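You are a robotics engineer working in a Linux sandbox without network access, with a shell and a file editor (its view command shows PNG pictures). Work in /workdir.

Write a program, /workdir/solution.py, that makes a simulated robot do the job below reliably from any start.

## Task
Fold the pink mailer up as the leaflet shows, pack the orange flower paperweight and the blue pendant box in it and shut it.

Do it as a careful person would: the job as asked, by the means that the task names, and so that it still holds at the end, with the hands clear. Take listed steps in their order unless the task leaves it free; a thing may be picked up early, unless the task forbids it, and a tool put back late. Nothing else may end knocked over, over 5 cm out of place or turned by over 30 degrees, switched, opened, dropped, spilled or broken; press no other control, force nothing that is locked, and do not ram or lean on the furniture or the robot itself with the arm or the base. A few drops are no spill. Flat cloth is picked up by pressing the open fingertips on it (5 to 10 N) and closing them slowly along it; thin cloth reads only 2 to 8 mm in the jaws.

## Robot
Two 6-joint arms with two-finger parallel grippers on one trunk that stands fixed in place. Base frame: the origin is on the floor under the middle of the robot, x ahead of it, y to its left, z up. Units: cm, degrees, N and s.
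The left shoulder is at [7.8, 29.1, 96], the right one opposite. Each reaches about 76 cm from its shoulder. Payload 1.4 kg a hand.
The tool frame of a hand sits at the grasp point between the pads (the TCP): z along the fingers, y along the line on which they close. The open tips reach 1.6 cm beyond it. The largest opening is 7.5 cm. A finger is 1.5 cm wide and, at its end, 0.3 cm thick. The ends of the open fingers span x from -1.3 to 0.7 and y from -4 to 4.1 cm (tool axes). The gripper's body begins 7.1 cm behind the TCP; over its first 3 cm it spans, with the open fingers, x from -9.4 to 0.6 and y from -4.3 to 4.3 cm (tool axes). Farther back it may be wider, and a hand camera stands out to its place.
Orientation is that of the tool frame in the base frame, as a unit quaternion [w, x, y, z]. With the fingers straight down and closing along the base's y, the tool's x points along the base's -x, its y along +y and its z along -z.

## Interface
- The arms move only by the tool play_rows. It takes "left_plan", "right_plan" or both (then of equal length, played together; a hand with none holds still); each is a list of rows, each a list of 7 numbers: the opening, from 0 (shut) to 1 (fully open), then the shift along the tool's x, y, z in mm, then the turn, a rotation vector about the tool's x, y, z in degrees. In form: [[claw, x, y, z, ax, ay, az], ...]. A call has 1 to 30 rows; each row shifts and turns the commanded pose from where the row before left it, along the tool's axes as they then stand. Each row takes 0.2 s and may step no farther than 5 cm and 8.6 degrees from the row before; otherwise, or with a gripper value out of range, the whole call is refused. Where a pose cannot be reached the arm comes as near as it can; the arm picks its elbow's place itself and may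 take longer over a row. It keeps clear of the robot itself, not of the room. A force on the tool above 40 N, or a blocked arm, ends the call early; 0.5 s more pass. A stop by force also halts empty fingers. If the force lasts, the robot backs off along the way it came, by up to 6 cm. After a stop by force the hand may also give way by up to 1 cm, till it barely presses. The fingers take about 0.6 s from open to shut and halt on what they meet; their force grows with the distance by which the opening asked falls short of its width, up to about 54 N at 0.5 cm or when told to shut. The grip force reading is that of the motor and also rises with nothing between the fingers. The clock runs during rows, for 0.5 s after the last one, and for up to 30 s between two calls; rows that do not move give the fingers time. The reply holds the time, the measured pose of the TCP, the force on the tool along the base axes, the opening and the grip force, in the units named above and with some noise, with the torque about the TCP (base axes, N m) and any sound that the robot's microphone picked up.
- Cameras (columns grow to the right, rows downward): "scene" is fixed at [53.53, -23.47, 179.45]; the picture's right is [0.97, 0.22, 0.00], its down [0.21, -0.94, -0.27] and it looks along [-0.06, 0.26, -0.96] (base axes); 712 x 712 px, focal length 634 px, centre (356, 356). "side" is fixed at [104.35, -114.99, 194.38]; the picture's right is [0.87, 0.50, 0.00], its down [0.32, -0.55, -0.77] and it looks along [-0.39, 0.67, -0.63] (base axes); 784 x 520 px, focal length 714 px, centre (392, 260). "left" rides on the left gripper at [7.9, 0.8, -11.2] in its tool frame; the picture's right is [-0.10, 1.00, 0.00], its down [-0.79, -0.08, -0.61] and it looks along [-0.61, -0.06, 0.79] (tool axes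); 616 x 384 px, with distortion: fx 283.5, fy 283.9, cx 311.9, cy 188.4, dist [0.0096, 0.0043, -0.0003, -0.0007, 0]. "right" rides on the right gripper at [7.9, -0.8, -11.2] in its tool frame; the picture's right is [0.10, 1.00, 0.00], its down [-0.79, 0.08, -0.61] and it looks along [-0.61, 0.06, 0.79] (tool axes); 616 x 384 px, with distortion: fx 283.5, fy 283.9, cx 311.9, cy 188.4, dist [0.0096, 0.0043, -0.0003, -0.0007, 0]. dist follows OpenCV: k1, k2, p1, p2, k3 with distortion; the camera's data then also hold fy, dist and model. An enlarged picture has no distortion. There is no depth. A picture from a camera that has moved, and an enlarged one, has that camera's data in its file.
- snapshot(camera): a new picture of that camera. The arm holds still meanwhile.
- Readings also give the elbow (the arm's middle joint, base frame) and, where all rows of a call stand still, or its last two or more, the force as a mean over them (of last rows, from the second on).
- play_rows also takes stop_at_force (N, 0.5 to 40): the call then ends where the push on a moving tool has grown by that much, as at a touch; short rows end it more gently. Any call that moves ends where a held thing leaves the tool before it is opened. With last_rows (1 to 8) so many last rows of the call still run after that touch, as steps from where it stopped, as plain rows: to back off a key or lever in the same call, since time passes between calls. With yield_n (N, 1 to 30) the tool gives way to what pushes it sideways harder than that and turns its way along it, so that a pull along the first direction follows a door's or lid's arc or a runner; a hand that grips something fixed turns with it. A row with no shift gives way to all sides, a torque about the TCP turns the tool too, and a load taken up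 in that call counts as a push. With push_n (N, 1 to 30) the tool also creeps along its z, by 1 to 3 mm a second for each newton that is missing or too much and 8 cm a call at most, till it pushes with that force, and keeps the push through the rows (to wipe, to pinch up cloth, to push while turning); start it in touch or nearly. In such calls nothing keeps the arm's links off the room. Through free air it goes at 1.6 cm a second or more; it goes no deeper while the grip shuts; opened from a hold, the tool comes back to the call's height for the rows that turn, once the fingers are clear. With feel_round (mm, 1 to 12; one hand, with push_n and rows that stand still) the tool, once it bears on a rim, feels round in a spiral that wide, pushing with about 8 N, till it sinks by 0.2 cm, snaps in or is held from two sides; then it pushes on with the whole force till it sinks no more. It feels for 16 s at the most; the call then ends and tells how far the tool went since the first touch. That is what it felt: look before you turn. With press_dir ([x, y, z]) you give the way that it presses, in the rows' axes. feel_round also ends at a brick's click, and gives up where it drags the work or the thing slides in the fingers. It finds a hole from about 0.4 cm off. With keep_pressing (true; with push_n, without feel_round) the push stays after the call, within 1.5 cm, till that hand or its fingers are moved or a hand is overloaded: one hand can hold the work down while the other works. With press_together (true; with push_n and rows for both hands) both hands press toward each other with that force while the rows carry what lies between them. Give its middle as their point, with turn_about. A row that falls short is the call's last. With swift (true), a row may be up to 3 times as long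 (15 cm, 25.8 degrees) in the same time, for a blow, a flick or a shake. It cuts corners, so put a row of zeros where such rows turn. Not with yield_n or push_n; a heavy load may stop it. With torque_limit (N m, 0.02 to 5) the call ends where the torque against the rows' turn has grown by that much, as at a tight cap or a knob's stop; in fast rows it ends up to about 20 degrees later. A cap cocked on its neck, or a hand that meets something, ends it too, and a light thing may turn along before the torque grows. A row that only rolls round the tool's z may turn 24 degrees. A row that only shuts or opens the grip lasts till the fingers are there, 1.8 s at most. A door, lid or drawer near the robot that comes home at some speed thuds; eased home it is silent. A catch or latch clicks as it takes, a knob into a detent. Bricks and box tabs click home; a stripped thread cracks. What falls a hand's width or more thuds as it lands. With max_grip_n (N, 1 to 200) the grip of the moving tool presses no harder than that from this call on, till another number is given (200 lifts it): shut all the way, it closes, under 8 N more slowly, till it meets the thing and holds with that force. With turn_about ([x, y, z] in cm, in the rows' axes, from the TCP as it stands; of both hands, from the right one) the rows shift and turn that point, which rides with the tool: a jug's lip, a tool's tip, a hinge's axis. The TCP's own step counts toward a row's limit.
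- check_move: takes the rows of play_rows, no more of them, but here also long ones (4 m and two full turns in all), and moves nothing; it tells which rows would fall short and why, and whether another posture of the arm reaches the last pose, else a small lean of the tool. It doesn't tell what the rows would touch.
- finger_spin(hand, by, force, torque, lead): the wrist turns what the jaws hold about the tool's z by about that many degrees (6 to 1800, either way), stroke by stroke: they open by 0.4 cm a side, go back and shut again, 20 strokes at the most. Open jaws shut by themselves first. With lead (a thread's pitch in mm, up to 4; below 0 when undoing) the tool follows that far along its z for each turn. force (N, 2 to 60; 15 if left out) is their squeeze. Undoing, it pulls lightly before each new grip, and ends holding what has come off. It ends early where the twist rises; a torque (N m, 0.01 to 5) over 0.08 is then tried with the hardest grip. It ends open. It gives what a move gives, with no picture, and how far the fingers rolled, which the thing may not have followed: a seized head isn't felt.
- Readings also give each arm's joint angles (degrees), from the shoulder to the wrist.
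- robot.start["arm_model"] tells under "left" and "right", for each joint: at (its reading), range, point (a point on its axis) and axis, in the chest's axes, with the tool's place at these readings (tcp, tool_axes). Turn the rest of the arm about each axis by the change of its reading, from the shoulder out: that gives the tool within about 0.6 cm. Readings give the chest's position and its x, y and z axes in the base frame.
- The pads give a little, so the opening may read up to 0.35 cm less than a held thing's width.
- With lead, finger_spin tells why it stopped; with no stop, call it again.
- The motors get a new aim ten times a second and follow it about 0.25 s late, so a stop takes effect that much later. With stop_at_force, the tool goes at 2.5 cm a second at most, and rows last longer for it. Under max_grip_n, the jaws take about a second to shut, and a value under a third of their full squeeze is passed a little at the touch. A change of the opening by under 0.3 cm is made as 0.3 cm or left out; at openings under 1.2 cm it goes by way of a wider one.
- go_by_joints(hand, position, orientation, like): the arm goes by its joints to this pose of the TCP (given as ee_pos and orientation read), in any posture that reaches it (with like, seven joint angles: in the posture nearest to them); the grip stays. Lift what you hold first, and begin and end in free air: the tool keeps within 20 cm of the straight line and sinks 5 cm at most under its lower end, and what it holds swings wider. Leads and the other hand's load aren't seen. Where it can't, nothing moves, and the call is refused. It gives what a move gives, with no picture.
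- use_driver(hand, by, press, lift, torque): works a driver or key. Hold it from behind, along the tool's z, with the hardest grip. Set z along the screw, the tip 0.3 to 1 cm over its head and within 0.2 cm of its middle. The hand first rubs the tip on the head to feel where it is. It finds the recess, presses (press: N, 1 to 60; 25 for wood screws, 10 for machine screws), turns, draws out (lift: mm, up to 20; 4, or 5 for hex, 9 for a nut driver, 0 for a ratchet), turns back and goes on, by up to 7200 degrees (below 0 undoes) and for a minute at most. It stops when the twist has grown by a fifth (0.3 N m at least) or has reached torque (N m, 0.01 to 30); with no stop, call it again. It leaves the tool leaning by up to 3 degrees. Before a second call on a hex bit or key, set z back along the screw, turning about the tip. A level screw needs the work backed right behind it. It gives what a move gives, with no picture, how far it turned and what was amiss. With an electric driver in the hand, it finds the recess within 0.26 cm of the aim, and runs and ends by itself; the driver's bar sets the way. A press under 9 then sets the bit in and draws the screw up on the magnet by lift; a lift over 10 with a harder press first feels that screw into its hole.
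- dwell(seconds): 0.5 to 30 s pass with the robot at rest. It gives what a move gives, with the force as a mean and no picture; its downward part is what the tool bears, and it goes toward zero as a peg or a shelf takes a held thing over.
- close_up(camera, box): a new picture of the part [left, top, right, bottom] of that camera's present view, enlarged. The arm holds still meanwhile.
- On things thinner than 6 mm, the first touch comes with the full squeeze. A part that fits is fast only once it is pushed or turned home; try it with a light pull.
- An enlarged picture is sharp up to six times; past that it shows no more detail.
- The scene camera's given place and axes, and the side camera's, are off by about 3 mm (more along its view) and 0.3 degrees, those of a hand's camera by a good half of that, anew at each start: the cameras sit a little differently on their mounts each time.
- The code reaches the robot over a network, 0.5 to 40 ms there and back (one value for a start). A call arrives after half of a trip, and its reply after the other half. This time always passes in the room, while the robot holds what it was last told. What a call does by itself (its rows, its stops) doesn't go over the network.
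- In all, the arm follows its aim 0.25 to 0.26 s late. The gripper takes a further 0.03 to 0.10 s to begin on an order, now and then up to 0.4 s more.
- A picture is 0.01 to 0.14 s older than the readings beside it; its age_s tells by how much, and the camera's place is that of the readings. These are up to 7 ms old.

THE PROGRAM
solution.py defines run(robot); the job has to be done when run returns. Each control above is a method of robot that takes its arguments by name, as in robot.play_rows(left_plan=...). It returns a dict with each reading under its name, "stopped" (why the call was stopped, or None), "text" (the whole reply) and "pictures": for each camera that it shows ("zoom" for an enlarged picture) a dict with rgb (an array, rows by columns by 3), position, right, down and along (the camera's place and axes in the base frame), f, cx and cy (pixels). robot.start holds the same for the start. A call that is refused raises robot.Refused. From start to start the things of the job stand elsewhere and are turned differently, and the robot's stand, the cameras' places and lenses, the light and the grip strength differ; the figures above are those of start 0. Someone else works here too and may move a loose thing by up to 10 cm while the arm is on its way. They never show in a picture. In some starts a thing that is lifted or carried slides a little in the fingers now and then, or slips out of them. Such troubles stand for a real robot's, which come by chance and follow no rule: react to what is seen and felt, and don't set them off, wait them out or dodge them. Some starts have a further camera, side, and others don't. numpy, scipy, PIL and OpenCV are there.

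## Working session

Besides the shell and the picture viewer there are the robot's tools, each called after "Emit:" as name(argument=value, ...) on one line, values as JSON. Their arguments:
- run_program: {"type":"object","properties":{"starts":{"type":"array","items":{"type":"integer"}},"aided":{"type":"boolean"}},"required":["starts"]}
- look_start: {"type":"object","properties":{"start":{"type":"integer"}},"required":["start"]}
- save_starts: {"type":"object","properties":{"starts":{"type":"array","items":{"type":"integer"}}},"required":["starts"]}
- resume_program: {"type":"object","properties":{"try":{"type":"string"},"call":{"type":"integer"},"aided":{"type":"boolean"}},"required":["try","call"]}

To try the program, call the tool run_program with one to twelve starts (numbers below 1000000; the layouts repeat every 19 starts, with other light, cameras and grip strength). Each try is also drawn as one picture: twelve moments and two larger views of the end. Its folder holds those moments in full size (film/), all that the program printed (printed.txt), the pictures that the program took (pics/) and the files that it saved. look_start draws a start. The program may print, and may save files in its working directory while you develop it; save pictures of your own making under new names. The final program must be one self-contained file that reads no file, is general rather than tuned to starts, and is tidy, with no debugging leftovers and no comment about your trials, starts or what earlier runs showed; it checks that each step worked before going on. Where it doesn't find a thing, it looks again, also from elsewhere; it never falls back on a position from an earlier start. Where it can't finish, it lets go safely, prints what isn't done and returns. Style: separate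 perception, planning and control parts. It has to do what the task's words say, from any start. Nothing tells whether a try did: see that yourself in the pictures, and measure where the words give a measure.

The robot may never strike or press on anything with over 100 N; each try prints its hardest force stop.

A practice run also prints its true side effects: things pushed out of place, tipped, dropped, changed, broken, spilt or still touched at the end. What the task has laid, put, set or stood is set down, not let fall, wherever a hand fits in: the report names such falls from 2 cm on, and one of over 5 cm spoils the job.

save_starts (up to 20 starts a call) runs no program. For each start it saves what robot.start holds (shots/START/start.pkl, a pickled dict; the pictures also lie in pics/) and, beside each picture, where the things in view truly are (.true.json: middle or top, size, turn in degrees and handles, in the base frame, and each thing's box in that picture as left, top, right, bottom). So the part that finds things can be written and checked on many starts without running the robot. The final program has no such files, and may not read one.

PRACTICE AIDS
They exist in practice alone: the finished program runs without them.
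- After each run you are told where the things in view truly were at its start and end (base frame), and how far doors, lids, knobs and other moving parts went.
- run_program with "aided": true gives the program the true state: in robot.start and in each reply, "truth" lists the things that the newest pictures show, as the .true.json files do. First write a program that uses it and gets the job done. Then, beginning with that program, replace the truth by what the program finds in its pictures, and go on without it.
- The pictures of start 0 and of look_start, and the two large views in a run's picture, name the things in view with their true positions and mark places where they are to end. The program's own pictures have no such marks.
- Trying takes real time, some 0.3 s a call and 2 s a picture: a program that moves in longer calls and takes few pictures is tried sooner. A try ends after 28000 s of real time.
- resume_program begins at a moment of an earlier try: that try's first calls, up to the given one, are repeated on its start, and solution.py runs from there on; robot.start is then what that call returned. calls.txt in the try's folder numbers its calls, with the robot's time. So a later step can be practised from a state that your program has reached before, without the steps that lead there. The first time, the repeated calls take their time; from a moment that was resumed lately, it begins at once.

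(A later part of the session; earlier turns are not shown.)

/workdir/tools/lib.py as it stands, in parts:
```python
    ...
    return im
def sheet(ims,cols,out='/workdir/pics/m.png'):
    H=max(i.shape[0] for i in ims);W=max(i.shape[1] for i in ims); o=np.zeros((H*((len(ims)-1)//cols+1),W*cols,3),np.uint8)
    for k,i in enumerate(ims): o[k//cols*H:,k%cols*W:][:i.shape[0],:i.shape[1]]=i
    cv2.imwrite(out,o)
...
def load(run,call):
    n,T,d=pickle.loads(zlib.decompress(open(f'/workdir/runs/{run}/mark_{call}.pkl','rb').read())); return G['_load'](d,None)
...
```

```bash
cd /workdir && cat src/b_eyes.py && cat src/b_sight.py
```

```text
# ============================================================================ perception: the cameras


FINGER_ENDS = np.array([(0.6, 3.97, 0.05), (0.6, -3.97, 0.05)])  # of open fingers, as the hand's camera sees them


def find_finger_end(view, near):
    """The pixel at which a dark finger ends against something light; not a number where there is no such end."""
    u, v = np.int32(near)
    window = view.bright[v - 16:v + 30, u - 20:u + 21]
    dark, light = np.percentile(window[-5:], 15), np.median(window[:4])
    cover = np.clip((0.75 * light + 0.25 * dark - window) / max(0.5 * (light - dark), 0.01), 0, 1)
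    widths, rows = cover.sum(1), np.arange(len(cover))
    if light < 2.2 * dark or widths[:3].max() > 1:
        return np.full(2, np.nan)
    end = np.interp(2.5, np.maximum.accumulate(widths), rows)
    middles = cover @ np.arange(41) / np.maximum(widths, 0.1)
    return np.array([u - 20 + np.interp(end + np.arange(2, 7), rows, middles).mean(), v - 16 + end])


class Eyes:
    """Takes pictures, and knows by how much the cameras' given places are off."""

    def __init__(self, robot, arms):
        self.robot, self.arms = robot, arms
        self.lenses = {camera: View(robot.start["pictures"][camera]) for camera in ("scene", *SIDE)}
        self.errors = {camera: np.zeros(6) for camera in self.lenses}
        self.mounts = {}
        for hand, arm in arms.items():
            view, (tip, R) = self.lenses[hand], arm.read_pose
            self.mounts[hand] = (view.eye - tip) @ R, R.T @ view.axes

    def corrected(self, camera, view, error, misreading=None):
        """A view from where its camera truly is."""
        view = copy.copy(view)
        if camera in SIDE:
            (tip, R), (place, axes) = (misreading or self.arms[camera].misreading).true_pose(view.joints), self.mounts[camera]
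            view.eye, view.axes = tip + R @ place, R @ axes
        view.eye, view.axes = view.eye + view.axes @ error[:3], view.axes @ rot_exp(error[3:])
        return view

    def window(self, camera, around, half):
        """The part of a camera's picture that reaches so far round a point."""
        lens = copy.copy(self.lenses[camera])
        if camera in SIDE:
            (tip, R), (place, axes) = self.arms[camera].pose, self.mounts[camera]
            lens.eye, lens.axes = tip + R @ place, R @ axes
        middle, reach = lens.project(around), half * lens.f / lens.depth(around)
        box = np.clip([middle - reach, middle + reach], 0, lens.size)
        return [int(edge) for edge in box.ravel()] if (box[1] - box[0]).min() > 40 else None

    def as_given(self, camera, around=None, half=0.0):
        """A camera's whole view, or an enlarged part of it."""
        box = half and self.window(camera, around, half)
        view = View(self.robot.close_up(camera=camera, box=box)["pictures"]["zoom"] if box else self.robot.snapshot(camera=camera)["pictures"][camera])
        if camera in SIDE:
            place, axes = self.mounts[camera]
            R = view.axes @ axes.T
            view.joints = inverse(camera, view.eye - R @ place, R)[0] - JOINT_PLAY * self.arms[camera].rub
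        return view

    def view(self, camera, around=None, half=0.0):
        view = self.corrected(camera, self.as_given(camera, around, half), self.errors[camera])
        for hand in set(SIDE) - {camera}:
            view.hide(self.arms[hand].balls(), RADII + 0.3)
        return view

    def view_of(self, mailer, camera="scene"):
        points = rim_points(mailer, slice(None))[0]
        middle = (points.min(0) + points.max(0)) / 2
        return self.view(camera, middle, np.linalg.norm(points - middle, axis=1).max() + 2)

    def in_place(self, mailer):
        """Whether the mailer still lies where it is taken to be."""
        view = self.view_of(mailer)
        seen = fit_place(view, mailer)
        share, count = agreement(view, seen)
        return count < 40 or share > 0.4 and np.linalg.norm(seen.origin - mailer.origin) < 0.45 and abs(seen.yaw - mailer.yaw) < 2

    def mounting_error(self, hand, views):
        """How far a hand's camera sits from its given place, by where it sees the open fingers, and how unsure that is."""
        (place, axes), lens = self.mounts[hand], self.lenses[hand]
        ends = (FINGER_ENDS - place) @ axes
        pixels = lambda shift: lens.centre + lens.f * (ends - shift)[:, :2] / (ends - shift)[:, 2:]
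        seen = np.array([[find_finger_end(view, near) for near in pixels(0)] for view in views]).reshape(-1, 2, 2)
        if np.isfinite(seen).sum(0).min() < 2:
            return np.zeros(3), 0.2
        return least_squares(lambda shift: (pixels(shift) - np.nanmedian(seen, 0)).ravel(), np.zeros(3)).x, 0.04

    def calibrate(self, mailer, shots):
        """Finds the cameras' errors and the arms' misreadings for which pictures, as given, all show the same mailer."""
        mounts = {hand: self.mounting_error(hand, [view for camera, view in shots if camera == hand]) for hand in SIDE}

        def parts(x):
            errors, misreadings = {"scene": x[3:9]}, {"scene": None}
            for hand, values in zip(SIDE, x[9:].reshape(2, 15)):
                errors[hand], misreadings[hand] = values[:6] + np.r_[mounts[hand][0], 0, 0, 0], Misreading(hand, values[6:12], values[12:])
            return errors, misreadings

        def model(x):
            state, (errors, misreadings) = nudged(mailer, x[:3]), parts(x)
            return [(state, self.corrected(camera, view, errors[camera], misreadings[camera])) for camera, view in shots]

        spreads = [1, 1, 1, 0.3, 0.3, 0.5, 0.3, 0.3, 0.3]
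        for hand in SIDE:
            spreads += [mounts[hand][1]] * 3 + [0.17] * 3 + [0.4] * 3 + [2.5] * 3 + [0.4, 0.3, 0.2]
        x = adjust(model, spreads, (4, 4, 3, 2, 1.4, 1, 0.7, 0.5, 0.4, 0.3, 0.3))
        self.errors, misreadings = parts(x)
        for hand, arm in self.arms.items():
            arm.learn(misreadings[hand])
        return [agreement(view, state, 0.5)[0] for state, view in model(x)]


# ============================================================================ perception: pictures


class View:
    """A picture without distortion or colour cast, and the camera that took it."""

    def __init__(self, picture):
        self.eye = np.array(picture["position"], float)
        self.axes = np.array([picture["right"], picture["down"], picture["along"]], float).T
        self.f, self.centre, rgb = picture["f"], np.array([picture["cx"], picture["cy"]], float), picture["rgb"]
        if "dist" in picture:
            matrix = lambda fy: np.array([[self.f, 0, picture["cx"]], [0, fy, picture["cy"]], [0, 0, 1]])
            rgb = cv2.undistort(rgb, matrix(picture["fy"]), np.array(picture["dist"]), None, matrix(self.f))
        rgb = cv2.GaussianBlur(rgb.astype(np.float32), (0, 0), 0.7) + 1
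        some = rgb[::4, ::4].reshape(-1, 3)
        greys = some[(some.min(1) > 0.8 * some.max(1)) & (some.max(1) > 0.6 * np.percentile(some.max(1), 90))]
        rgb /= np.median(greys, 0) if len(greys) > 100 else np.percentile(some, 90)
        self.red, self.green, self.blue = np.moveaxis(rgb, -1, 0)
        self.bright, self.size = rgb.max(-1), np.array(rgb.shape[1::-1])
        self.vivid = 1 - rgb.min(-1) / self.bright
        warm, cool = 1 - self.green / self.red, (self.blue - self.green) / self.red
        self.pink = np.clip((warm + 1.2 * np.minimum(cool, 0) - 3 * np.maximum(cool - 0.17, 0) - 0.04) / 0.16, 0, 1)
        dark = opened((self.bright < 0.42) & (self.pink < 0.5) & (self.vivid < 0.25) | (self.bright < 0.12), 7)
        self.hidden = cv2.dilate(dark.astype(np.uint8), np.ones((5, 5))).astype(np.float32)

    def moved(self, pivot, shift, twist):
        """The same picture, with the camera turned about a point and shifted."""
        view = copy.copy(self)
        view.eye, view.axes = pivot + shift + twist @ (self.eye - pivot), twist @ self.axes
        return view

    def hide(self, centres, radii):
        """Marks what balls cover."""
        for pixel, depth, radius in zip(self.project(centres), self.depth(centres), radii):
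            if depth > 10:
                cv2.circle(self.hidden, np.int32(pixel), int(radius * self.f / depth), 1, -1)

    def depth(self, points):
        return (points - self.eye) @ self.axes[:, 2]

    def project(self, points):
        local = (points - self.eye) @ self.axes
        return self.centre + self.f * local[..., :2] / np.maximum(local[..., 2:], 0.1)

    def on_level(self, pixels, height):
        """The points at a height that are seen at these pixels."""
        flat = (np.asarray(pixels, float) - self.centre) / self.f
        rays = np.concatenate([flat, np.ones_like(flat[..., :1])], -1) @ self.axes.T
        return self.eye + rays * (height - self.eye[2]) / np.minimum(rays[..., 2:], -0.05)

    def read(self, layer, pixels, outside=0.0):
        """A layer's values at a table of pixels."""
        return cv2.remap(np.float32(layer), np.float32(pixels), None, cv2.INTER_LINEAR, borderValue=outside)


def opened(mask, width):
    disc = cv2.getStructuringElement(cv2.MORPH_ELLIPSE, (width, width))
    return cv2.morphologyEx(mask.astype(np.uint8), cv2.MORPH_OPEN, disc) > 0


def patches(mask, least=30):
    """The pixels of each connected patch of a mask, the largest first."""
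    _, labels, stats, _ = cv2.connectedComponentsWithStats(mask.astype(np.uint8))
    return [np.argwhere(labels == k)[:, ::-1] for k in 1 + np.argsort(-stats[1:, 4])[:20] if stats[k, 4] >= least]


# ============================================================================ perception: the mailer


def rim_samples():
    """Points along the rims of both faces of all panels: their panels, places on the blank, and directions.

    The slits between the ears and the side flaps are left out, because they look pink themselves.
    """
    samples, by_a_slit = [], lambda point: 5.2 < abs(point[1]) < 5.6 and 8.4 < abs(point[0]) < 13.3
    for k, (_, _, _, outline) in enumerate(PANELS.values()):
        for a, b in zip(outline, np.roll(outline, -1, 0)):
            count = max(1, round(np.linalg.norm(b - a) / 0.6))
            samples += [(k, a + (n + 0.5) / count * (b - a) + face * CARD / 2 * Z, unit(b - a)) for n in range(count) for face in (1, -1)]
    return [np.array(column) for column in zip(*(sample for sample in samples if not by_a_slit(sample[1])))]


def slab(name):
    """The planes that bound a panel, and which of them look pink: the faces and creases do, the cut edges don't."""
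    hull = ConvexHull(PANELS[name][3][:, :2])
    outside = hull.points[hull.simplices].mean(1) + 0.1 * hull.equations[:, :2]
    creases = np.any([(outside @ sides[:, :2].T + sides[:, 2]).max(1) < 0 for sides in PANEL_SIDES.values()], 0)
    return np.r_[np.insert(hull.equations, 2, 0, 1), [[0, 0, 1, -CARD / 2], [0, 0, -1, -CARD / 2]]], np.r_[creases, True, True]


RIM_PANELS, RIM_POINTS, RIM_WAYS = rim_samples()
SLABS = {name: slab(name) for name in PANELS}


def rim_points(mailer, which):
    origins, axes = (np.array(part)[RIM_PANELS[which]] for part in zip(*mailer.frames().values()))
    return origins + apply(axes, RIM_POINTS[which]), apply(axes, RIM_WAYS[which])


def cast_rays(mailer, eye, targets):
    """How far each ray from an eye through a target gets, and whether it ends on pink."""
    rays = unit(targets - eye)
    reach, pink = np.full(len(rays), np.inf), np.zeros(len(rays), bool)
    for name, (origin, axes) in mailer.frames().items():
        planes, coloured = SLABS[name]
        rate = rays @ axes @ planes[:, :3].T + 1e-12
        crossing = -((eye - origin) @ axes @ planes[:, :3].T + planes[:, 3]) / rate
        entries = np.where(rate < 0, crossing, 0)
        entry = entries.max(1)
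        hit = (entry < np.where(rate > 0, crossing, np.inf).min(1)) & (entry < reach)
        reach[hit], pink[hit] = entry[hit], coloured[entries[hit].argmax(1)]
    return reach, pink


class Edges:
    """The borders of pink that a view should show of the mailer, each matched with one within reach in the picture."""

    def __init__(self, mailer, view, reach, panels=PANELS):
        which = np.flatnonzero(np.isin(RIM_PANELS, [list(PANELS).index(name) for name in panels]))
        points, ways = rim_points(mailer, which)
        across, margin = unit(np.cross(ways, points - view.eye)), max(reach / 3, 0.07)
        (near, pink), (far, other) = (cast_rays(mailer, view.eye, points + s * margin * across) for s in (1, -1))
        shown = (pink != other) & (np.minimum(near, far) > np.linalg.norm(points - view.eye, axis=1) - 0.5 - 3 * margin)
        steps = np.linspace(-1, 1, 25) * (reach + 2 * margin)
        lines = view.project(points[:, None] + steps[:, None] * (np.where(pink, -1, 1)[:, None] * across)[:, None])
        shown &= (view.depth(points) > 4) & (view.read(view.hidden, lines, 1).max(1) < 0.5)
        profile, span = view.read(view.pink, lines)[shown], max(1, round(12 * margin / (reach + 2 * margin)))
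        fall = profile[:, :-2 * span] - profile[:, 2 * span:]
        middles = steps[span:-span]
        peak = (fall - 0.2 * (middles / reach) ** 2).argmax(1)
        self.strength = fall[np.arange(len(fall)), peak]
        weights = np.maximum(fall - 0.4 * self.strength[:, None], 1e-6) * (np.abs(middles - middles[peak, None]) < 1.5 * margin)
        self.offsets = weights @ middles / weights.sum(1)
        pixels_per_cm = (lines[shown, 13] - lines[shown, 11]) / (steps[13] - steps[11])
        self.found = lines[shown, 12] + self.offsets[:, None] * pixels_per_cm
        normals = unit(view.project(points + 0.05 * ways) - view.project(points))[shown, ::-1] * [1, -1]
        self.gauge = normals * view.depth(points[shown])[:, None] / view.f
        self.which, self.reach = which[shown], reach
        self.cells = np.round(lines[shown, 12] * view.depth(mailer.origin) / view.f / 0.7) @ [1, 1000]

    def misses(self, mailer, view):
        """How far the matched borders lie from those of a mailer, in cm."""
        return ((view.project(rim_points(mailer, self.which)[0]) - self.found) * self.gauge).sum(1)

    @property
    def matches(self):
        return np.clip(self.strength / 0.5, 0, 1) * np.exp(-((self.offsets / self.reach) ** 2))

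    @property
    def support(self):
        """The borders that the picture bears out, less those that it doesn't; those that coincide in it count once."""
        _, cell, counts = np.unique(self.cells, return_inverse=True, return_counts=True)
        return ((self.matches - 0.4) / counts[cell]).sum()


def adjust(model, spreads, reaches, start=None):
    """The values for which a model, which gives pairs of mailer and view, fits the pictures; spreads say how far from zero they are likely."""
    x, spreads = np.zeros(len(spreads)) if start is None else start.copy(), np.array(spreads, float)
    for reach in reaches:
        edges = [Edges(mailer, view, reach) for mailer, view in model(x)]
        misses = lambda x: np.concatenate([e.misses(*pair) for e, pair in zip(edges, model(x))])
        miss, trust = misses(x), np.concatenate([np.clip(e.strength / 0.4 - 0.5, 0, 1) for e in edges])
        slopes = np.array([(misses(x + 0.01 * step) - miss) / 0.01 for step in np.diag(spreads)]).T
        scale, change = max(reach / 4, 0.06), np.zeros(len(x))
        for wide in (3, 2, 1, 1, 1):
            weights = trust / ((wide * scale) ** 2 + (miss + slopes @ change) ** 2) / 4
            change = -np.linalg.solve(slopes.T * weights @ slopes + np.eye(len(x)), slopes.T * weights @ miss + x / spreads)
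        x += change * spreads
    return x


def search_mailer(view, mailer, turns):
    """The place, anywhere in a view, at which the mailer's shape covers the pink best."""
    cell, count = 0.4, 170
    pink = view.pink - 0.4 * (1 - view.pink) * (1 - view.hidden)
    reach = np.linspace(-1, 1, 2 * count + 1) * count * cell
    seen = view.read(pink, view.project(mailer.origin + reach[:, None, None] * Y + reach[:, None] * X))
    options = []
    for angle in turns:
        turned, shape = Mailer(mailer.origin, mailer.yaw + angle, mailer.folds), np.zeros((count + 1, count + 1), np.float32)
        for name, (origin, axes) in turned.frames().items():
            shadow = view.on_level(view.project(origin + PANELS[name][3] @ axes.T), TABLE) - mailer.origin
            cv2.fillPoly(shape, [np.int32(8 * (shadow[:, :2] / cell + count / 2))], 1, shift=3)
        shape -= 0.5 * (cv2.dilate(shape, np.ones((5, 5))) - shape)
        _, score, _, corner = cv2.minMaxLoc(cv2.matchTemplate(seen, shape, cv2.TM_CCORR))
        options.append((score, angle, corner))
    _, angle, corner = max(options)
    return Mailer(mailer.origin[:2] + (np.array(corner) - count / 2) * cell, mailer.yaw + angle, mailer.folds)


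def carried_by(panel):
    """A panel and all that hang on it."""
    return [panel] + [name for child, (parent, *_) in PANELS.items() if parent == panel for name in carried_by(child)]


def nudged(mailer, x):
    """A mailer with its place, its turn and, as far as they are given, its folds changed."""
    changes = np.r_[0, x[3:], np.zeros(len(PANELS))]
    return Mailer(mailer.origin[:2] + x[:2], mailer.yaw + x[2], {name: fold + change for (name, fold), change in zip(mailer.folds.items(), changes)})


def panned(view, twist):
    return view.moved(view.eye, 0, rot_exp(twist))


def fit_place(view, mailer):
    return nudged(mailer, adjust(lambda x: [(nudged(mailer, x), view)], [1, 1, 3], (1.2, 0.7, 0.45, 0.3)))


def cover(view, mailer):
    """By how many square cm the pink outweighs the rest within the mailer's outline; on its base, anything may lie."""
    shape = np.zeros(view.pink.shape, np.uint8)
    for name, (origin, axes) in mailer.frames().items():
        corners = origin + PANELS[name][3] @ axes.T
        cv2.fillPoly(shape, [np.int32(8 * view.project(corners))], 2 if name == "base" else 1, shift=3)
    votes = np.where(shape == 2, 1, 2 * view.pink - 1)[(shape > 0) & (view.hidden < 0.5)]
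    return votes.sum() * (view.depth(mailer.origin) / view.f) ** 2


def fold_options(mailer, panel):
    """The folds that a panel may have, each with those that may go with it."""
    lowest = 0 if PANELS[panel][0] == "base" else -52 if "ear" in panel or panel == "lid" else -12
    for angle in np.arange(lowest, 121, 2 if panel in ("back wall", "lid") else 4):
        yield {panel: angle}
        if panel == "lid" and 60 < angle < 88:
            yield {panel: angle, "tuck flap": np.interp(angle, [60, 68, 91], [107, 102, 88])}
        if "outer wall" in panel and angle < 70:
            yield from (dict(zip(carried_by(panel), (angle, *folds))) for folds in ((0, 25), (55, 36)))


def search_fold(views, mailer, panel):
    """The mailer with a panel so folded that it, and what hangs on it, matches the views best."""

    def likeness(state):
        support = sum(Edges(state, view, 0.25, PANELS if panel == "lid" else carried_by(panel)).support + 0.6 * cover(view, state) for view in views)
        return support - sum(abs(state.folds[name] - mailer.folds[name]) for name in PANELS) / 30

    return max((mailer.folded(folds) for folds in fold_options(mailer, panel)), key=likeness)


def is_covered(view, mailer, panel):
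    points = rim_points(mailer, RIM_PANELS == list(PANELS).index(panel))[0]
    return view.read(view.hidden, view.project(points[None]), 1).mean() > 0.5


def ill_fitting(views, mailer):
    """The panels whose borders aren't where the views should show them."""
    edges = [Edges(mailer, view, 0.3) for view in views]
    matches, panels = np.concatenate([e.matches for e in edges]), np.concatenate([RIM_PANELS[e.which] for e in edges])
    return [name for k, name in enumerate(PANELS) if k and (panels == k).sum() > 8 and matches[panels == k].mean() < 0.3]


def fit_mailer(above, others, mailer, doubtful=()):
    """The mailer as views show it, from a guess that may be far out at the folds of the doubtful panels."""
    mailer = fit_place(above, mailer)
    others = [panned(view, adjust(lambda x: [(mailer, panned(view, x))], [0.5] * 3, (0.8, 0.5, 0.3))) for view in others]
    for panel in doubtful:
        mailer = search_fold((above, *others), mailer, panel)
    spreads = [0.5, 0.5, 2] + [6 if name in doubtful else 2.5 for name in PANELS][1:]

    def model(x):
        state, twists = nudged(mailer, x[:len(spreads)]), x[len(spreads):].reshape(-1, 3)
        return [(state, above)] + [(state, panned(view, twist)) for view, twist in zip(others, twists)]

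    fitted = model(adjust(model, spreads + [0.3] * 3 * len(others), (0.6, 0.45, 0.3, 0.2, 0.2)))
    mailer, views = fitted[0][0], [view for _, view in fitted]
    more = [panel for panel in ill_fitting(views, mailer) if panel not in doubtful]
    return fit_mailer(above, views[1:], mailer, [panel for panel in PANELS if panel in (*doubtful, *more)]) if more else mailer


def agreement(view, mailer, reach=0.3):
    """The share of the mailer's borders that a view shows in their places, and their number."""
    matches = Edges(mailer, view, reach).matches
    return matches.sum() / (len(matches) + 5), len(matches)
```

Emit:
save_starts(starts=[1020,1021,1022,1023,1024,1025,1026,1027,1028,1029,1030,1031,1032,1033,1034,1035,1036,1037,1038,1039])

```text
shots/1020: start.pkl, pics/000_scene.true.json, pics/000_right.true.json, pics/000_left.true.json, pics/000_side.true.json
shots/1021: start.pkl, pics/000_scene.true.json, pics/000_right.true.json, pics/000_left.true.json, pics/000_side.true.json
shots/1022: start.pkl, pics/000_scene.true.json, pics/000_right.true.json, pics/000_left.true.json, pics/000_side.true.json
shots/1023: start.pkl, pics/000_scene.true.json, pics/000_right.true.json, pics/000_left.true.json, pics/000_side.true.json
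shots/1024: start.pkl, pics/000_scene.true.json, pics/000_right.true.json, pics/000_left.true.json, pics/000_side.true.json
shots/1025: start.pkl, pics/000_scene.true.json, pics/000_right.true.json, pics/000_left.true.json, pics/000_side.true.json
shots/1026: start.pkl, pics/000_scene.true.json, pics/000_right.true.json, pics/000_left.true.json, pics/000_side.true.json
shots/1027: start.pkl, pics/000_scene.true.json, pics/000_right.true.json, pics/000_left.true.json, pics/000_side.true.json
shots/1028: start.pkl, pics/000_scene.true.json, pics/000_right.true.json, pics/000_left.true.json, pics/000_side.true.json
shots/1029: start.pkl, pics/000_scene.true.json, pics/000_right.true.json, pics/000_left.true.json, pics/000_side.true.json
shots/1030: start.pkl, pics/000_scene.true.json, pics/000_right.true.json, pics/000_left.true.json, pics/000_side.true.json
shots/1031: start.pkl, pics/000_scene.true.json, pics/000_right.true.json, pics/000_left.true.json, pics/000_side.true.json
shots/1032: start.pkl, pics/000_scene.true.json, pics/000_right.true.json, pics/000_left.true.json, pics/000_side.true.json
shots/1033: start.pkl, pics/000_scene.true.json, pics/000_right.true.json, pics/000_left.true.json, pics/000_side.true.json
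shots/1034: start.pkl, pics/000_scene.true.json, pics/000_right.true.json, pics/000_left.true.json, pics/000_side.true.json
shots/1035: start.pkl, pics/000_scene.true.json, pics/000_right.true.json, pics/000_left.true.json, pics/000_side.true.json
shots/1036: start.pkl, pics/000_scene.true.json, pics/000_right.true.json, pics/000_left.true.json, pics/000_side.true.json
shots/1037: start.pkl, pics/000_scene.true.json, pics/000_right.true.json, pics/000_left.true.json, pics/000_side.true.json
shots/1038: start.pkl, pics/000_scene.true.json, pics/000_right.true.json, pics/000_left.true.json, pics/000_side.true.json
shots/1039: start.pkl, pics/000_scene.true.json, pics/000_right.true.json, pics/000_left.true.json, pics/000_side.true.json
```

```bash
cd /workdir && python3 - <<'EOF'
import json,glob,cv2,numpy as np
fs=[f'shots/{s}/pics/000_scene.png' for s in range(1000,1040)]
ims=[]
for f in fs:
    im=cv2.imread(f); j=json.load(open(f.replace('.png','.json')))
    h,w=im.shape[:2]; s=250/max(h,w); t=cv2.resize(im,(int(w*s),int(h*s)),interpolation=cv2.INTER_AREA)
    c=np.zeros((250,250,3),np.uint8); c[:t.shape[0],:t.shape[1]]=t
    cv2.putText(c,f.split('/')[1]+' %d %d %d'%tuple(j['position']),(2,12),0,0.45,(0,255,255),1); ims.append(c)
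cv2.imwrite('pics/m.png',np.vstack([np.hstack(ims[i:i+8]) for i in range(0,40,8)]))
EOF
```

```text
(no output)
```

View /workdir/pics/m.png

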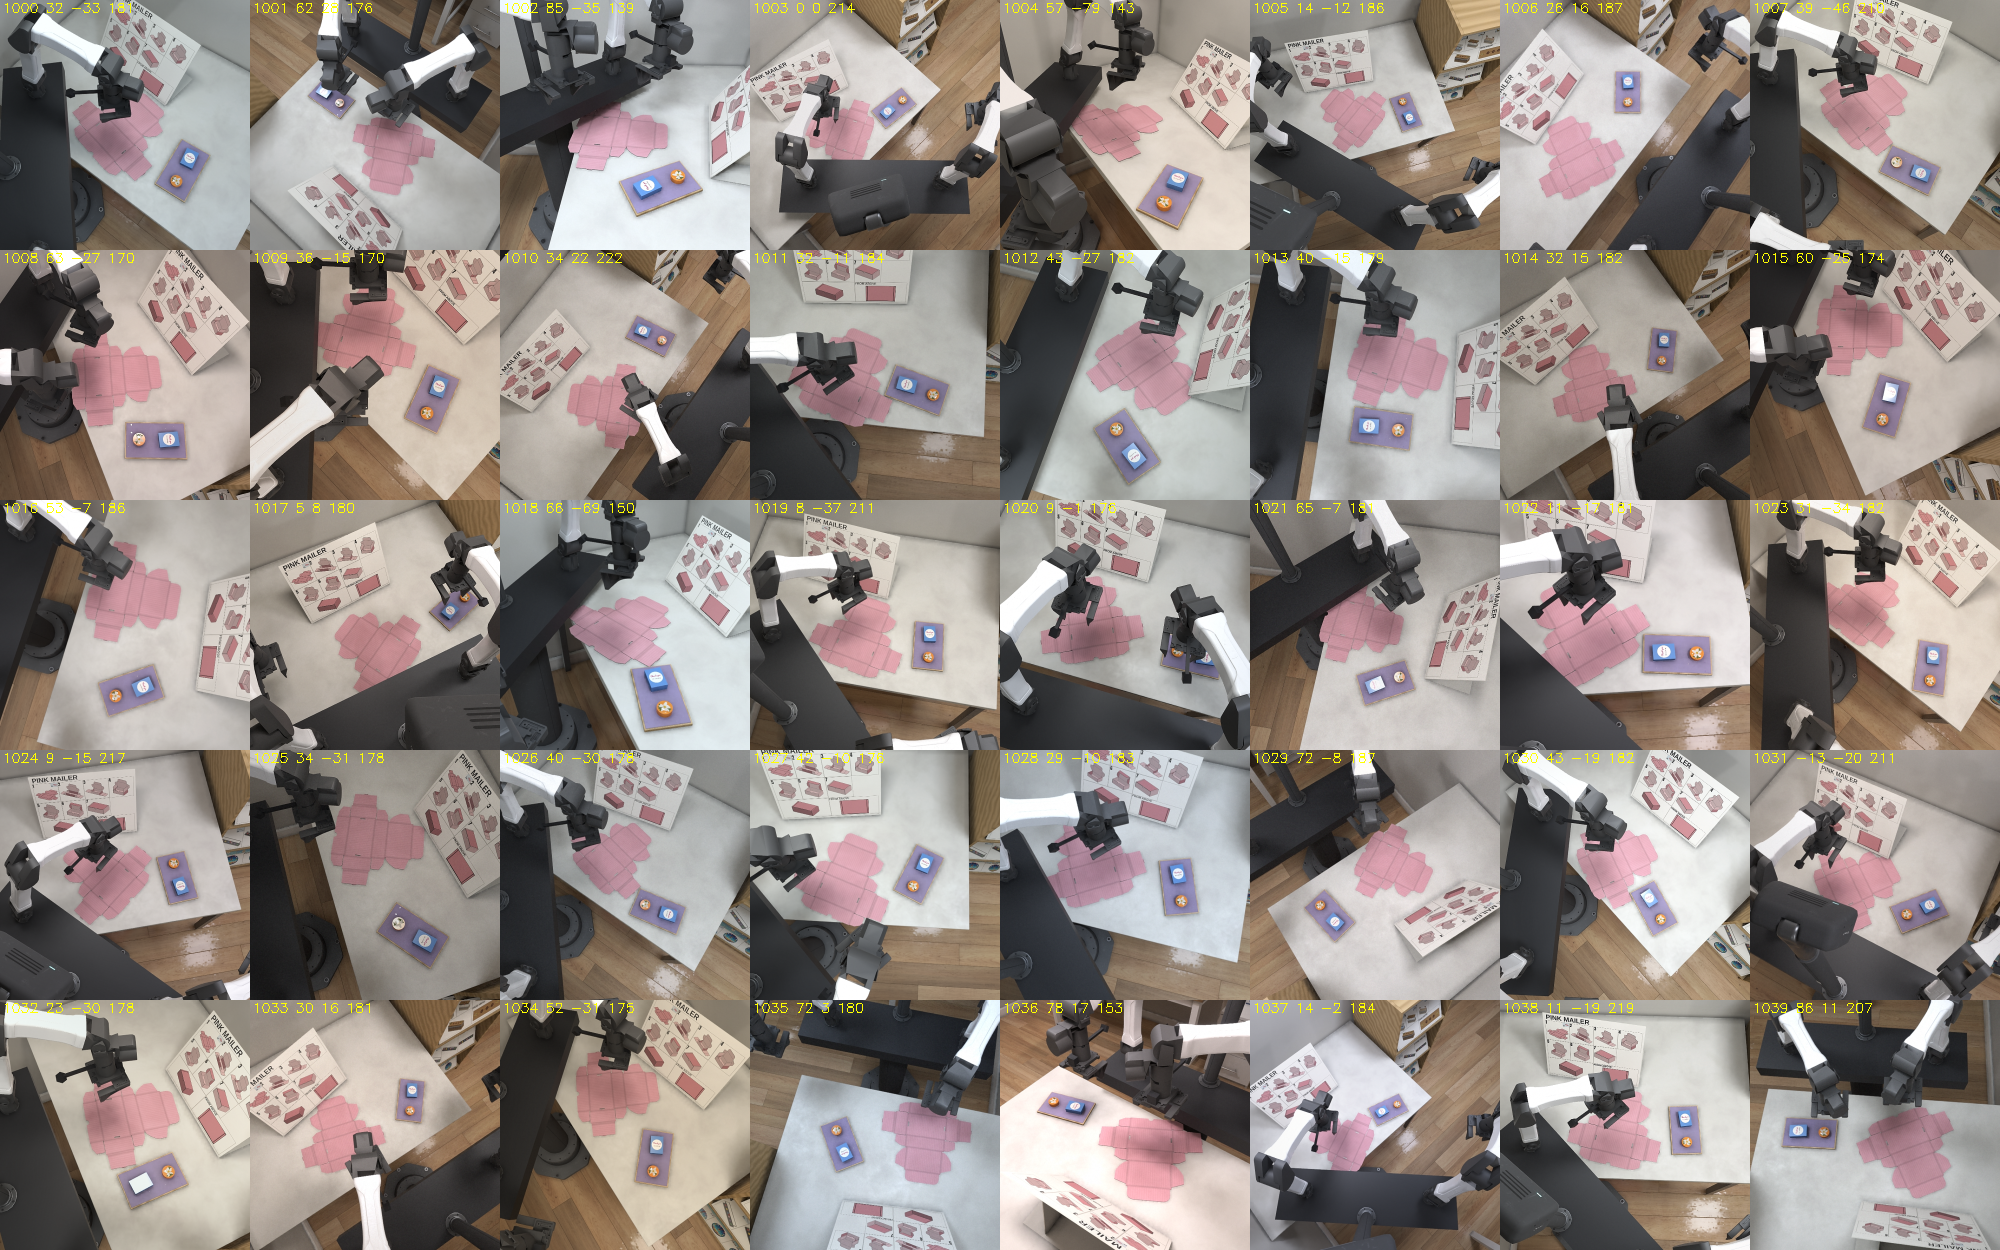

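```bash
cd /workdir && cat tools/lib.py | head -60; cat tools/lay.py | head -40; cat tools/dry.py | head -50
```

```text
"""from lib import * : library without the experiment"""
import sys,types,json,pickle,glob,os,time,re
mod=types.ModuleType('sol'); sys.modules['sol']=mod; G=mod.__dict__
for f in 'a_geom b_model b_sight b_things b_eyes c_plan e_steps e_move e_order d_ctrl f_skills g_job dev2'.split():
    p=f'/workdir/src/{f}.py'
    if os.path.exists(p): exec(compile(open(p).read(),p,'exec'),G)
globals().update({k:v for k,v in G.items() if not k.startswith('__')})
def pic(path):
    d=json.load(open(path[:-4]+'.json')); d['rgb']=cv2.imread(path)[...,::-1].copy(); return d
def draw(path,view,m,size=712):
    im=cv2.imread(path); k=size/im.shape[1]; im=cv2.resize(im,None,fx=k,fy=k); e=Edges(m,view,.3)
    for p,w in zip(view.project(rim_points(m,e.which)[0]),e.matches): cv2.circle(im,tuple(np.int32(np.round(p*k*4))),4,(0,255,0) if w>.5 else (255,0,0),-1,cv2.LINE_AA,2)
    return im
def sheet(ims,cols,out='/workdir/pics/m.png'):
    H=max(i.shape[0] for i in ims);W=max(i.shape[1] for i in ims); o=np.zeros((H*((len(ims)-1)//cols+1),W*cols,3),np.uint8)
    for k,i in enumerate(ims): o[k//cols*H:,k%cols*W:][:i.shape[0],:i.shape[1]]=i
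    cv2.imwrite(out,o)
def marked(run,name):
    n,T,_=pickle.loads(zlib.decompress(open(f'/workdir/runs/{run}/mark_{name}.pkl','rb').read())); m=T['pink mailer']
    return Mailer(m['centre'],m['yaw'],{k:t['now'] for k,t in T.items() if 'now' in t})
G['DevJob']=Job
def load(run,call):
    n,T,d=pickle.loads(zlib.decompress(open(f'/workdir/runs/{run}/mark_{call}.pkl','rb').read())); return G['_load'](d,None)
def marks(run): return sorted(int(re.findall(r'mark_(\d+)',f)[0]) for f in glob.glob(f'/workdir/runs/{run}/mark_*'))
import sys; sys.path.insert(0,'/workdir/tools')
from lib import *
L=pickle.load(open('/workdir/pics/layouts.pkl','rb'))
K=3.0
def px(P): P=np.asarray(P,float); return np.int32(np.stack([(55-P[...,1])*K,(95-P[...,0])*K],-1))
def canvas(s):
    im=np.full((int(95*K),int(125*K),3),200,np.uint8); o,yaw,(bf,by),lf,(c,ax),items=L[s]
    cv2.fillPoly(im,[px([c,c-113*ax[:,0],c-113*ax[:,0]+70*ax[:,1],c+70*ax[:,1]])],(255,255,255))
    cv2.rectangle(im,tuple(px([16.4,43])),tuple(px([0,-43])),(90,90,90),1)
    cv2.fillPoly(im,[px(Thing('board',bf,by).corners()[::2])],(200,120,170))
    for n,(f,y) in items.items(): cv2.fillPoly(im,[px(Thing(n,f,y).corners()[::2])],(0,140,255) if n==WEIGHT else (255,80,0))
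    b=Block((0,0,0),(1,1,1)); b.__dict__.update(lf); foot=b.centre-b.axes@(b.half*[0,1,1]); top=foot+b.axes[:,2]*31
    cv2.polylines(im,[px([foot-21*b.axes[:,0],foot+21*b.axes[:,0],top+21*b.axes[:,0],top-21*b.axes[:,0]])],True,(0,120,0),2)
    for y in(30,-30): cv2.circle(im,tuple(px([6,y])),4,(0,0,0),-1)
    cv2.putText(im,str(s),(5,20),0,.7,(0,0,0),2); return im
def put(im,m,col=(180,150,255),fill=True):
    for n,(o,a) in m.frames().items():
        p=[px(o+PANELS[n][3]@a.T)]
        if fill: cv2.fillPoly(im,p,col)
        cv2.polylines(im,p,True,(120,60,160) if fill else col,1)
if __name__=='__main__':
    ims=[]
    for s in range(19):
        im=canvas(s); put(im,Mailer(L[s][0],L[s][1])); put(im,Mailer((41,10),-85),(0,0,255),False); ims.append(im)
    sheet(ims,5)
"""planning-only run: dry.py layouts..."""
import os; os.environ['OMP_NUM_THREADS']=os.environ['OPENBLAS_NUM_THREADS']='1'
import sys; sys.path.insert(0,'/workdir/tools')
from lib import *
import io,contextlib,traceback
L=pickle.load(open('/workdir/pics/layouts.pkl','rb'))
src=open('/workdir/tools/off2.py').read(); exec(src[src.index('from scipy'):src.index('if __name__')])
def scene_of(s):
    o,yaw,b,leaf,(corner,axes),items=L[s]; lb=Block((0,0,0),(1,1,1)); lb.__dict__.update(leaf)
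    sc=Scene(Mailer(o,yaw),dict(leaflet=lb,wall=Block((-TABLE_WIDTH-30,-10,0),(-TABLE_WIDTH,80,120),corner,axes),board=Thing('board',*b).block()),Block((-TABLE_WIDTH,0,-99),(0,60,99),corner,axes))
    its={k:Thing(k,*v) for k,v in items.items()}; sc.things.update({k:v.block() for k,v in its.items()}); return sc,Thing('board',*b),its
class Dry(Job):
    def get_ready(s): s.scene,s.board,s.items=scene_of(s.n); s.eyes.in_place=lambda m:True; s.hands.rest(s.scene)
    def look(s,doubtful=()):
        s.hands.rest(s.scene)
        if not s.packed:
            for i in s.items.values(): s.note_item(i)
        if any(np.abs(a.aim_joints-REST).max()>1 for a in s.hands.arms.values()): print('   NOT AT REST')
    def locate(s,name,near): return s.items[name]
    def move_mailer(s,goal):
        a=s.mailer; Job.move_mailer(s,goal); print('   moved',a.place,'->',s.mailer.place,'goal',goal)
        for k,i in s.items.items():
            if np.linalg.norm(i.foot-a.origin)<6 and not s.packed: s.note_item(Thing(k,s.mailer.at(*((i.foot-a.origin)@a.axes)),i.yaw+s.mailer.yaw-a.yaw))
    def attempt(s,step,e=False):
        s.name=step.name; Job.attempt(s,step,e)
        if 'a back ear' in step.name: s.scene.mailer=s.mailer.folded({k:16*(np.sign((s.last.foot-s.mailer.origin)@s.mailer.way(1,0))==outward(k)) for k in BACK_EARS})
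    def make_room(s,planner,fav,e=False):
        t=time.process_time()
        try: p=Job.make_room(s,planner,fav,e)
        except Stuck: pickle.dump((s.mailer.place,s.mailer.folds),open(f'/tmp/stuck_{s.n}.pkl','wb')); raise KeyError('cannot '+s.name)
        s.last=p; print(' ',getattr(getattr(p,'item',0),'name',s.name),p.hand,round(p.cost),'!!' if p.cost>FAIR else '','cpu %.0f'%(time.process_time()-t)); return p
def one(n):
    out=open(f'/tmp/dry_{n}.txt','w',buffering=1)
    with contextlib.redirect_stdout(out):
        t=time.process_time(); r=Fake(n); job=Dry(r); job.n=n; job.name=''; H=job.hands
        read=Arm.read
        def carry(scene,plan,level):
            above,take,over,put=plan.poses; hand=plan.hand; H.travel(scene,hand,above); H.arms[hand].gap=5; H.travel(plan.others,hand,over.but(gap=0),plan.cargo); H.set_down(hand,put)
            T=put.R@take.R.T@plan.item.axes; job.note_item(Thing(plan.item.name,plan.foot,np.degrees(np.arctan2(T[1,0],T[0,0])))); print('   carried to',plan.foot,'lean',angle_between(-take.R[:,2],Z).round())
        H.carry=carry
        po=H.pull_out
        def pull_out(sc,p): po(sc,p); job.scene.mailer=job.mailer.put(p.end); print('   pulled to',p.end)
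        H.pull_out=pull_out
        fs=H.fold_side
        def fold_side(sc,p): fs(sc,p); H.locked.add(p.hand)
        H.fold_side=fold_side; H.push_along=lambda hand,poses,*a:H.move(hand,poses); H.steer=H.slide_in=lambda hand,poses,*a,**k:H.move(hand,poses) and 0
        for name,stage in job.stages():
            if 'pack' in name and os.environ.get('NOPACK'): job.packed=True; [job.scene.things.pop(k) for k in SEATS]; continue
            try: stage()
            except Stuck as e: print('STUCK',name,e); break
```

```bash
cd /workdir && cat src/c_plan.py
```

```text
# ============================================================================ planning

REST = np.array([-9, -12, 102, 78, 72, -66.0])  # an arm that is out of the way, with its camera on the work
NO_LOAD = np.zeros(6)
FLEX = 0.06  # cm by which a hand sinks, unread, for each newton with which its fingertips press down
EASY, FAIR, RISKY = 35, 60, 120  # costs of plans; from 46 on, some margin is used up


class Stuck(Exception):
    """A step can't be planned or didn't work."""


class Moved(Stuck):
    """A thing isn't where it was seen."""


def hand_attitudes():
    leans = [np.eye(3)]
    for tilt in range(8, 73, 8):
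        count = 4 * max(2, round(tilt / 8 + 0.6))
        leans += [turn(np.array([cos(a), sin(a), 0]), tilt) for a in np.arange(count) * 360 / count]
    return np.array([lean @ turn(Z, roll) @ FINGERS_DOWN for lean in leans for roll in range(0, 360, 30)])


ATTITUDES = hand_attitudes()


def tip_reach(R, way, gap=0.0):
    """How far the fingertips' ends stand out from their middle along a way."""
    along = np.abs(way @ R)
    return 0.55 * along[..., 0] + (0.22 + gap / 2) * along[..., 1]


class Scene:
    """What the arms have to keep clear of."""

    def __init__(self, mailer, things, table=None):
        self.mailer, self.things, self.table = mailer, things, table
        self.misreadings = {hand: Misreading(hand) for hand in SIDE}

    def having(self, mailer):
        scene = copy.copy(self)
        scene.mailer = mailer
        return scene

    def without(self, name):
        scene = copy.copy(self)
        scene.things = {other: block for other, block in self.things.items() if other != name}
        return scene

    def distance(self, points):
        """How far points are from the table, the mailer and the things."""
        things = [block.distance(points) for block in self.things.values()]
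        return np.min([points[..., 2] - TABLE, *self.mailer.distances(points).values(), *things], 0)

    def room_for(self, places):
        """How far the mailer, at places (x, y, yaw), would be from the things, and its base from the table's edge."""
        mailer, places = self.mailer, np.asarray(places, float)
        if 30 < mailer.folds["back wall"] < 48:  # the sloping lid gives way upward
            mailer = mailer.folded({"back wall": 48})
        origins, axes = np.insert(places[..., None, :2], 2, TABLE, -1), transpose(turn(Z, places[..., 2]))
        rim = origins + (rim_points(mailer, slice(None, None, 7))[0] - mailer.origin) @ mailer.axes @ axes
        base = origins + PANELS["base"][3] @ axes
        outside = [block for block in self.things.values() if np.linalg.norm(block.centre - mailer.origin) > WALL_U]
        return np.min([-self.table.distance(base).max(-1)] + [block.distance(rim).min(-1) for block in (BEAM, *outside)], 0)

    def clearance(self, balls, mailer=None, touching=(), other=None):
        """Spare room of arm postures, in cm beyond what is needed."""
        room, near_tip = trunk_clearance(balls)[..., None], np.minimum(0.12 * FROM_TIP, 1)
        for name, block in self.things.items():
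            gaps = block.distance(balls) - RADII - near_tip
            room = np.minimum(room, np.where(FROM_TIP < 8, 9, gaps) if name in touching else gaps)
        gaps = balls[..., 2] - TABLE
        for name, distance in (mailer or self.mailer).distances(balls).items():
            gaps = np.minimum(gaps, np.where(FROM_TIP < 7, 9, distance) if name in touching else distance)
        gaps = (gaps - RADII) / np.maximum(near_tip, 0.3) - 0.6
        room = np.minimum(room, np.where(FROM_TIP < (2 if touching else 0), 9, gaps)).min(-1)
        return room if other is None else np.minimum(room, arm_clearance(balls, other))


def trunk_clearance(balls):
    shoulders = np.where(np.arange(len(RADII)) < len(UPPER_BALLS) + len(FORE_BALLS), np.inf, LEFT_SHOULDER.distance(np.abs(balls)))
    return (np.min([BEAM.distance(balls), MAST.distance(balls), shoulders], 0) - RADII)[..., 2:].min(-1) - 2


def arm_clearance(balls, other):
    """Spare room between postures of one arm and one or more of the other."""
    other = other.reshape(-1, 3)
    other = np.c_[other, np.resize(RADII, len(other))]
    other = np.float32(other[np.unique(np.round(other / 0.6), axis=0, return_index=True)[1]])
    near, far = np.float32(balls - other[0, :3]), other[:, :3] - other[0, :3]
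    squares = (near**2).sum(-1)[..., None] + (far**2).sum(-1) - 2 * near @ far.T
    return ((np.sqrt(np.abs(squares)) - other[:, 3]).min(-1) - RADII).min(-1) - 1.3


def tightness(room):
    return np.where(room < 0, 40 - 20 * room, 0) + 1.5 * np.maximum(2 - room, 0) ** 2


class Station:
    """A place that the fingertips have to pass, with what is asked of the hand there.

    place and liking are functions of the hand's attitudes; liking is a cost, about 1 for a fair one.
    load is the push that is planned there, strain the hardest that it may come to.
    """

    def __init__(self, place, liking, gap=0.0, mailer=None, touching=(), load=NO_LOAD, steady=1.0, turned=np.eye(3), attitudes=None):
        self.place = place if callable(place) else lambda R: np.broadcast_to(place, R.shape[:-1])
        self.liking, self.gap, self.mailer, self.touching, self.steady = liking, gap, mailer, touching, steady
        self.load, self.turned, self.attitudes = np.r_[load, 0, 0, 0][:6], turned, attitudes
        self.strain = self.load

    def straining(self, more):
        station = copy.copy(self)
        station.strain = self.strain + np.r_[more, 0, 0, 0][:6]
        return station


class Course:
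    """The attitudes in which one hand can pass a row of stations.

    A soft arm pushes by being sent beyond where it is, so that posture needs room as well as the true one.
    """

    def __init__(self, scene, hand, stations, attitudes=None, keep=360):
        self.hand, self.stations, self.options = hand, stations, []
        usual = scene.mailer.axes @ ATTITUDES if attitudes is None else attitudes
        for station in stations:
            attitudes = usual if station.attitudes is None else station.attitudes
            R = station.turned @ attitudes
            tips = station.place(R)
            q, spare = inverse(hand, tips, R)
            cost = station.liking(R) + tightness((spare - 7) / 5)
            best = np.argsort(cost)[:keep]
            best = best[cost[best] <= max(35, cost.min())]
            sent = scene.misreadings[hand].reading(tips[best], R[best])
            sent += give(hand, sent, station.strain)
            balls = arm_balls(hand, np.stack([q[best], sent], 1), station.gap)
            flexed = balls[:, 0] + FLEX * min(station.strain[2], 0) * (FROM_TIP > 8)[:, None] * Z
            room = np.minimum(scene.clearance(flexed, station.mailer, station.touching), trunk_clearance(balls[:, 1]) + 0.5)
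            cost = cost[best] + tightness(np.minimum(room, (to_limits(sent) - 3) / 2))
            self.options.append((cost, q[best], tips[best], attitudes[best], balls if station.strain.any() else balls[:, :1]))

    def best(self, other=None, start=None):
        """(cost, poses, spheres) of the best way through, past the other arm's spheres; its worst station counts most."""
        total, trail, before, costs = None, [], None, []
        for station, (cost, q, _, R, balls) in zip(self.stations, self.options):
            if other is not None:
                cost = cost + tightness(arm_clearance(balls, other).min(-1))
            costs.append(cost)
            if total is None:
                total = cost if start is None else cost + np.abs(q - start).max(1) / 120
            else:
                swing = np.degrees(np.arccos(np.clip((np.einsum("aij,bij->ab", R, before[1]) - 1) / 2, -1, 1)))
                jump = np.abs(q[:, None] - before[0]).max(-1)
                step = total + station.steady * (swing / 25 + (swing / 22) ** 2) + 50 * (jump > 70)
                trail.append(step.argmin(1))
                total = cost + step.min(1)
            before = q, R
        picks = [total.argmin()]
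        for back in trail[::-1]:
            picks.insert(0, back[picks[0]])
        chosen = [[part[k] for part in option] for option, k in zip(self.options, picks)]
        poses = [Pose(c[2], s.turned @ c[3], s.gap, s.load) for c, s in zip(chosen, self.stations)]
        return max(cost[k] for cost, k in zip(costs, picks)) + 0.2 * total.min(), poses, np.array([c[4][[0, -1]] for c in chosen])


class Pose:
    """An aim for one hand: fingertips, attitude, opening and the push (N, N cm) to exert."""

    def __init__(self, tip, R, gap, load=NO_LOAD):
        self.tip, self.R, self.gap, self.load = np.array(tip, float), R, gap, np.r_[load, 0, 0, 0][:6]

    def but(self, shift=0.0, gap=None, load=None):
        return Pose(self.tip + shift, self.R, self.gap if gap is None else gap, self.load if load is None else load)

    def distance(self, other):
        return np.linalg.norm(other.tip - self.tip) + np.linalg.norm(rot_log(self.R.T @ other.R)) / 15 + abs(other.gap - self.gap) / 2

    def toward(self, other, share):
        R = self.R @ rot_exp(share * rot_log(self.R.T @ other.R))
        return Pose(self.tip + share * (other.tip - self.tip), R, other.gap, self.load + share * (other.load - self.load))


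def finely(poses, step):
    path = poses[:1]
    for a, b in zip(poses, poses[1:]):
        count = int(max(np.linalg.norm(b.tip - a.tip), np.linalg.norm(rot_log(a.R.T @ b.R)) / 25) / step) + 1
        path += [a.toward(b, (k + 1) / count) for k in range(count)]
    return path


def plan_transit(scene, hand, start, goal, gap, other, cargo=None):
    """Joint angles that lead an arm, with any points that it carries, from one posture to another through free air."""

    def room(q):
        spare = scene.clearance(arm_balls(hand, q, gap), other=other)
        if cargo is None:
            return spare
        tips, R = forward(hand, q)
        return np.minimum(spare, scene.distance(tips[:, None] + cargo @ transpose(R)).min(-1) - 0.6)

    nodes = [start, goal, REST]
    for end in (start, goal):
        tip, R = forward(hand, end)
        home = unit((forward(hand, REST)[0] - tip) * [1, 1, 0])
        for shift in (4 * Z, 10 * Z, 18 * Z, -6 * R[:, 2], 6 * home + 3 * Z, 10 * home + 12 * Z, 5 * X + 6 * Z):
            nodes.append(inverse(hand, tip + shift, R)[0])
    chance = np.random.default_rng(0)
    mix = chance.dirichlet([1, 1, 0.7], 90) @ np.array(nodes[:3])
    nodes = np.r_[nodes, mix + chance.normal(0, [12, 14, 14, 18, 18, 25], mix.shape)]
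    spare = room(nodes)
    usable = (spare > 1) & (nodes > JOINT_RANGE[:, 0] + 6).all(1) & (nodes < JOINT_RANGE[:, 1] - 6).all(1) & (nodes[:, 2] > 30)
    usable[:2] = True
    nodes, spare = nodes[usable], spare[usable]
    length = (np.abs(nodes[:, None] - nodes) * [1.5, 1.5, 1.5, 1, 1, 0.8]).max(-1) + 8
    checked = set()
    for _ in range(250):
        route = shortest_route(length)
        if route is None:
            break
        for a, b in zip(route, route[1:]):
            if (a, b) not in checked:
                checked.add((a, b))
                share = np.linspace(0, 1, int(length[a, b] / 3) + 2)
                ramp = share * length[a, b] / 15
                need = np.minimum(np.minimum(spare[a] - 0.2 + ramp, spare[b] - 0.2 + ramp[::-1]), 1)
                if (room(nodes[a] + share[:, None] * (nodes[b] - nodes[a])) < need).any():
                    length[a, b] = length[b, a] = np.inf
                    break
        else:
            return nodes[route[1:]]
    raise Stuck(f"no free way for the {hand} arm")


def shortest_route(length):
    """The shortest way from node 0 to node 1 of a graph, or None."""
    total, back = length[0].copy(), np.zeros(len(length), int)
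    for _ in range(5):
        step = total[:, None] + length
        better = step.min(0) < total
        back, total = np.where(better, step.argmin(0), back), np.minimum(total, step.min(0))
    route = [1]
    while route[0]:
        route.insert(0, back[route[0]])
    return route if np.isfinite(total[1]) else None
```

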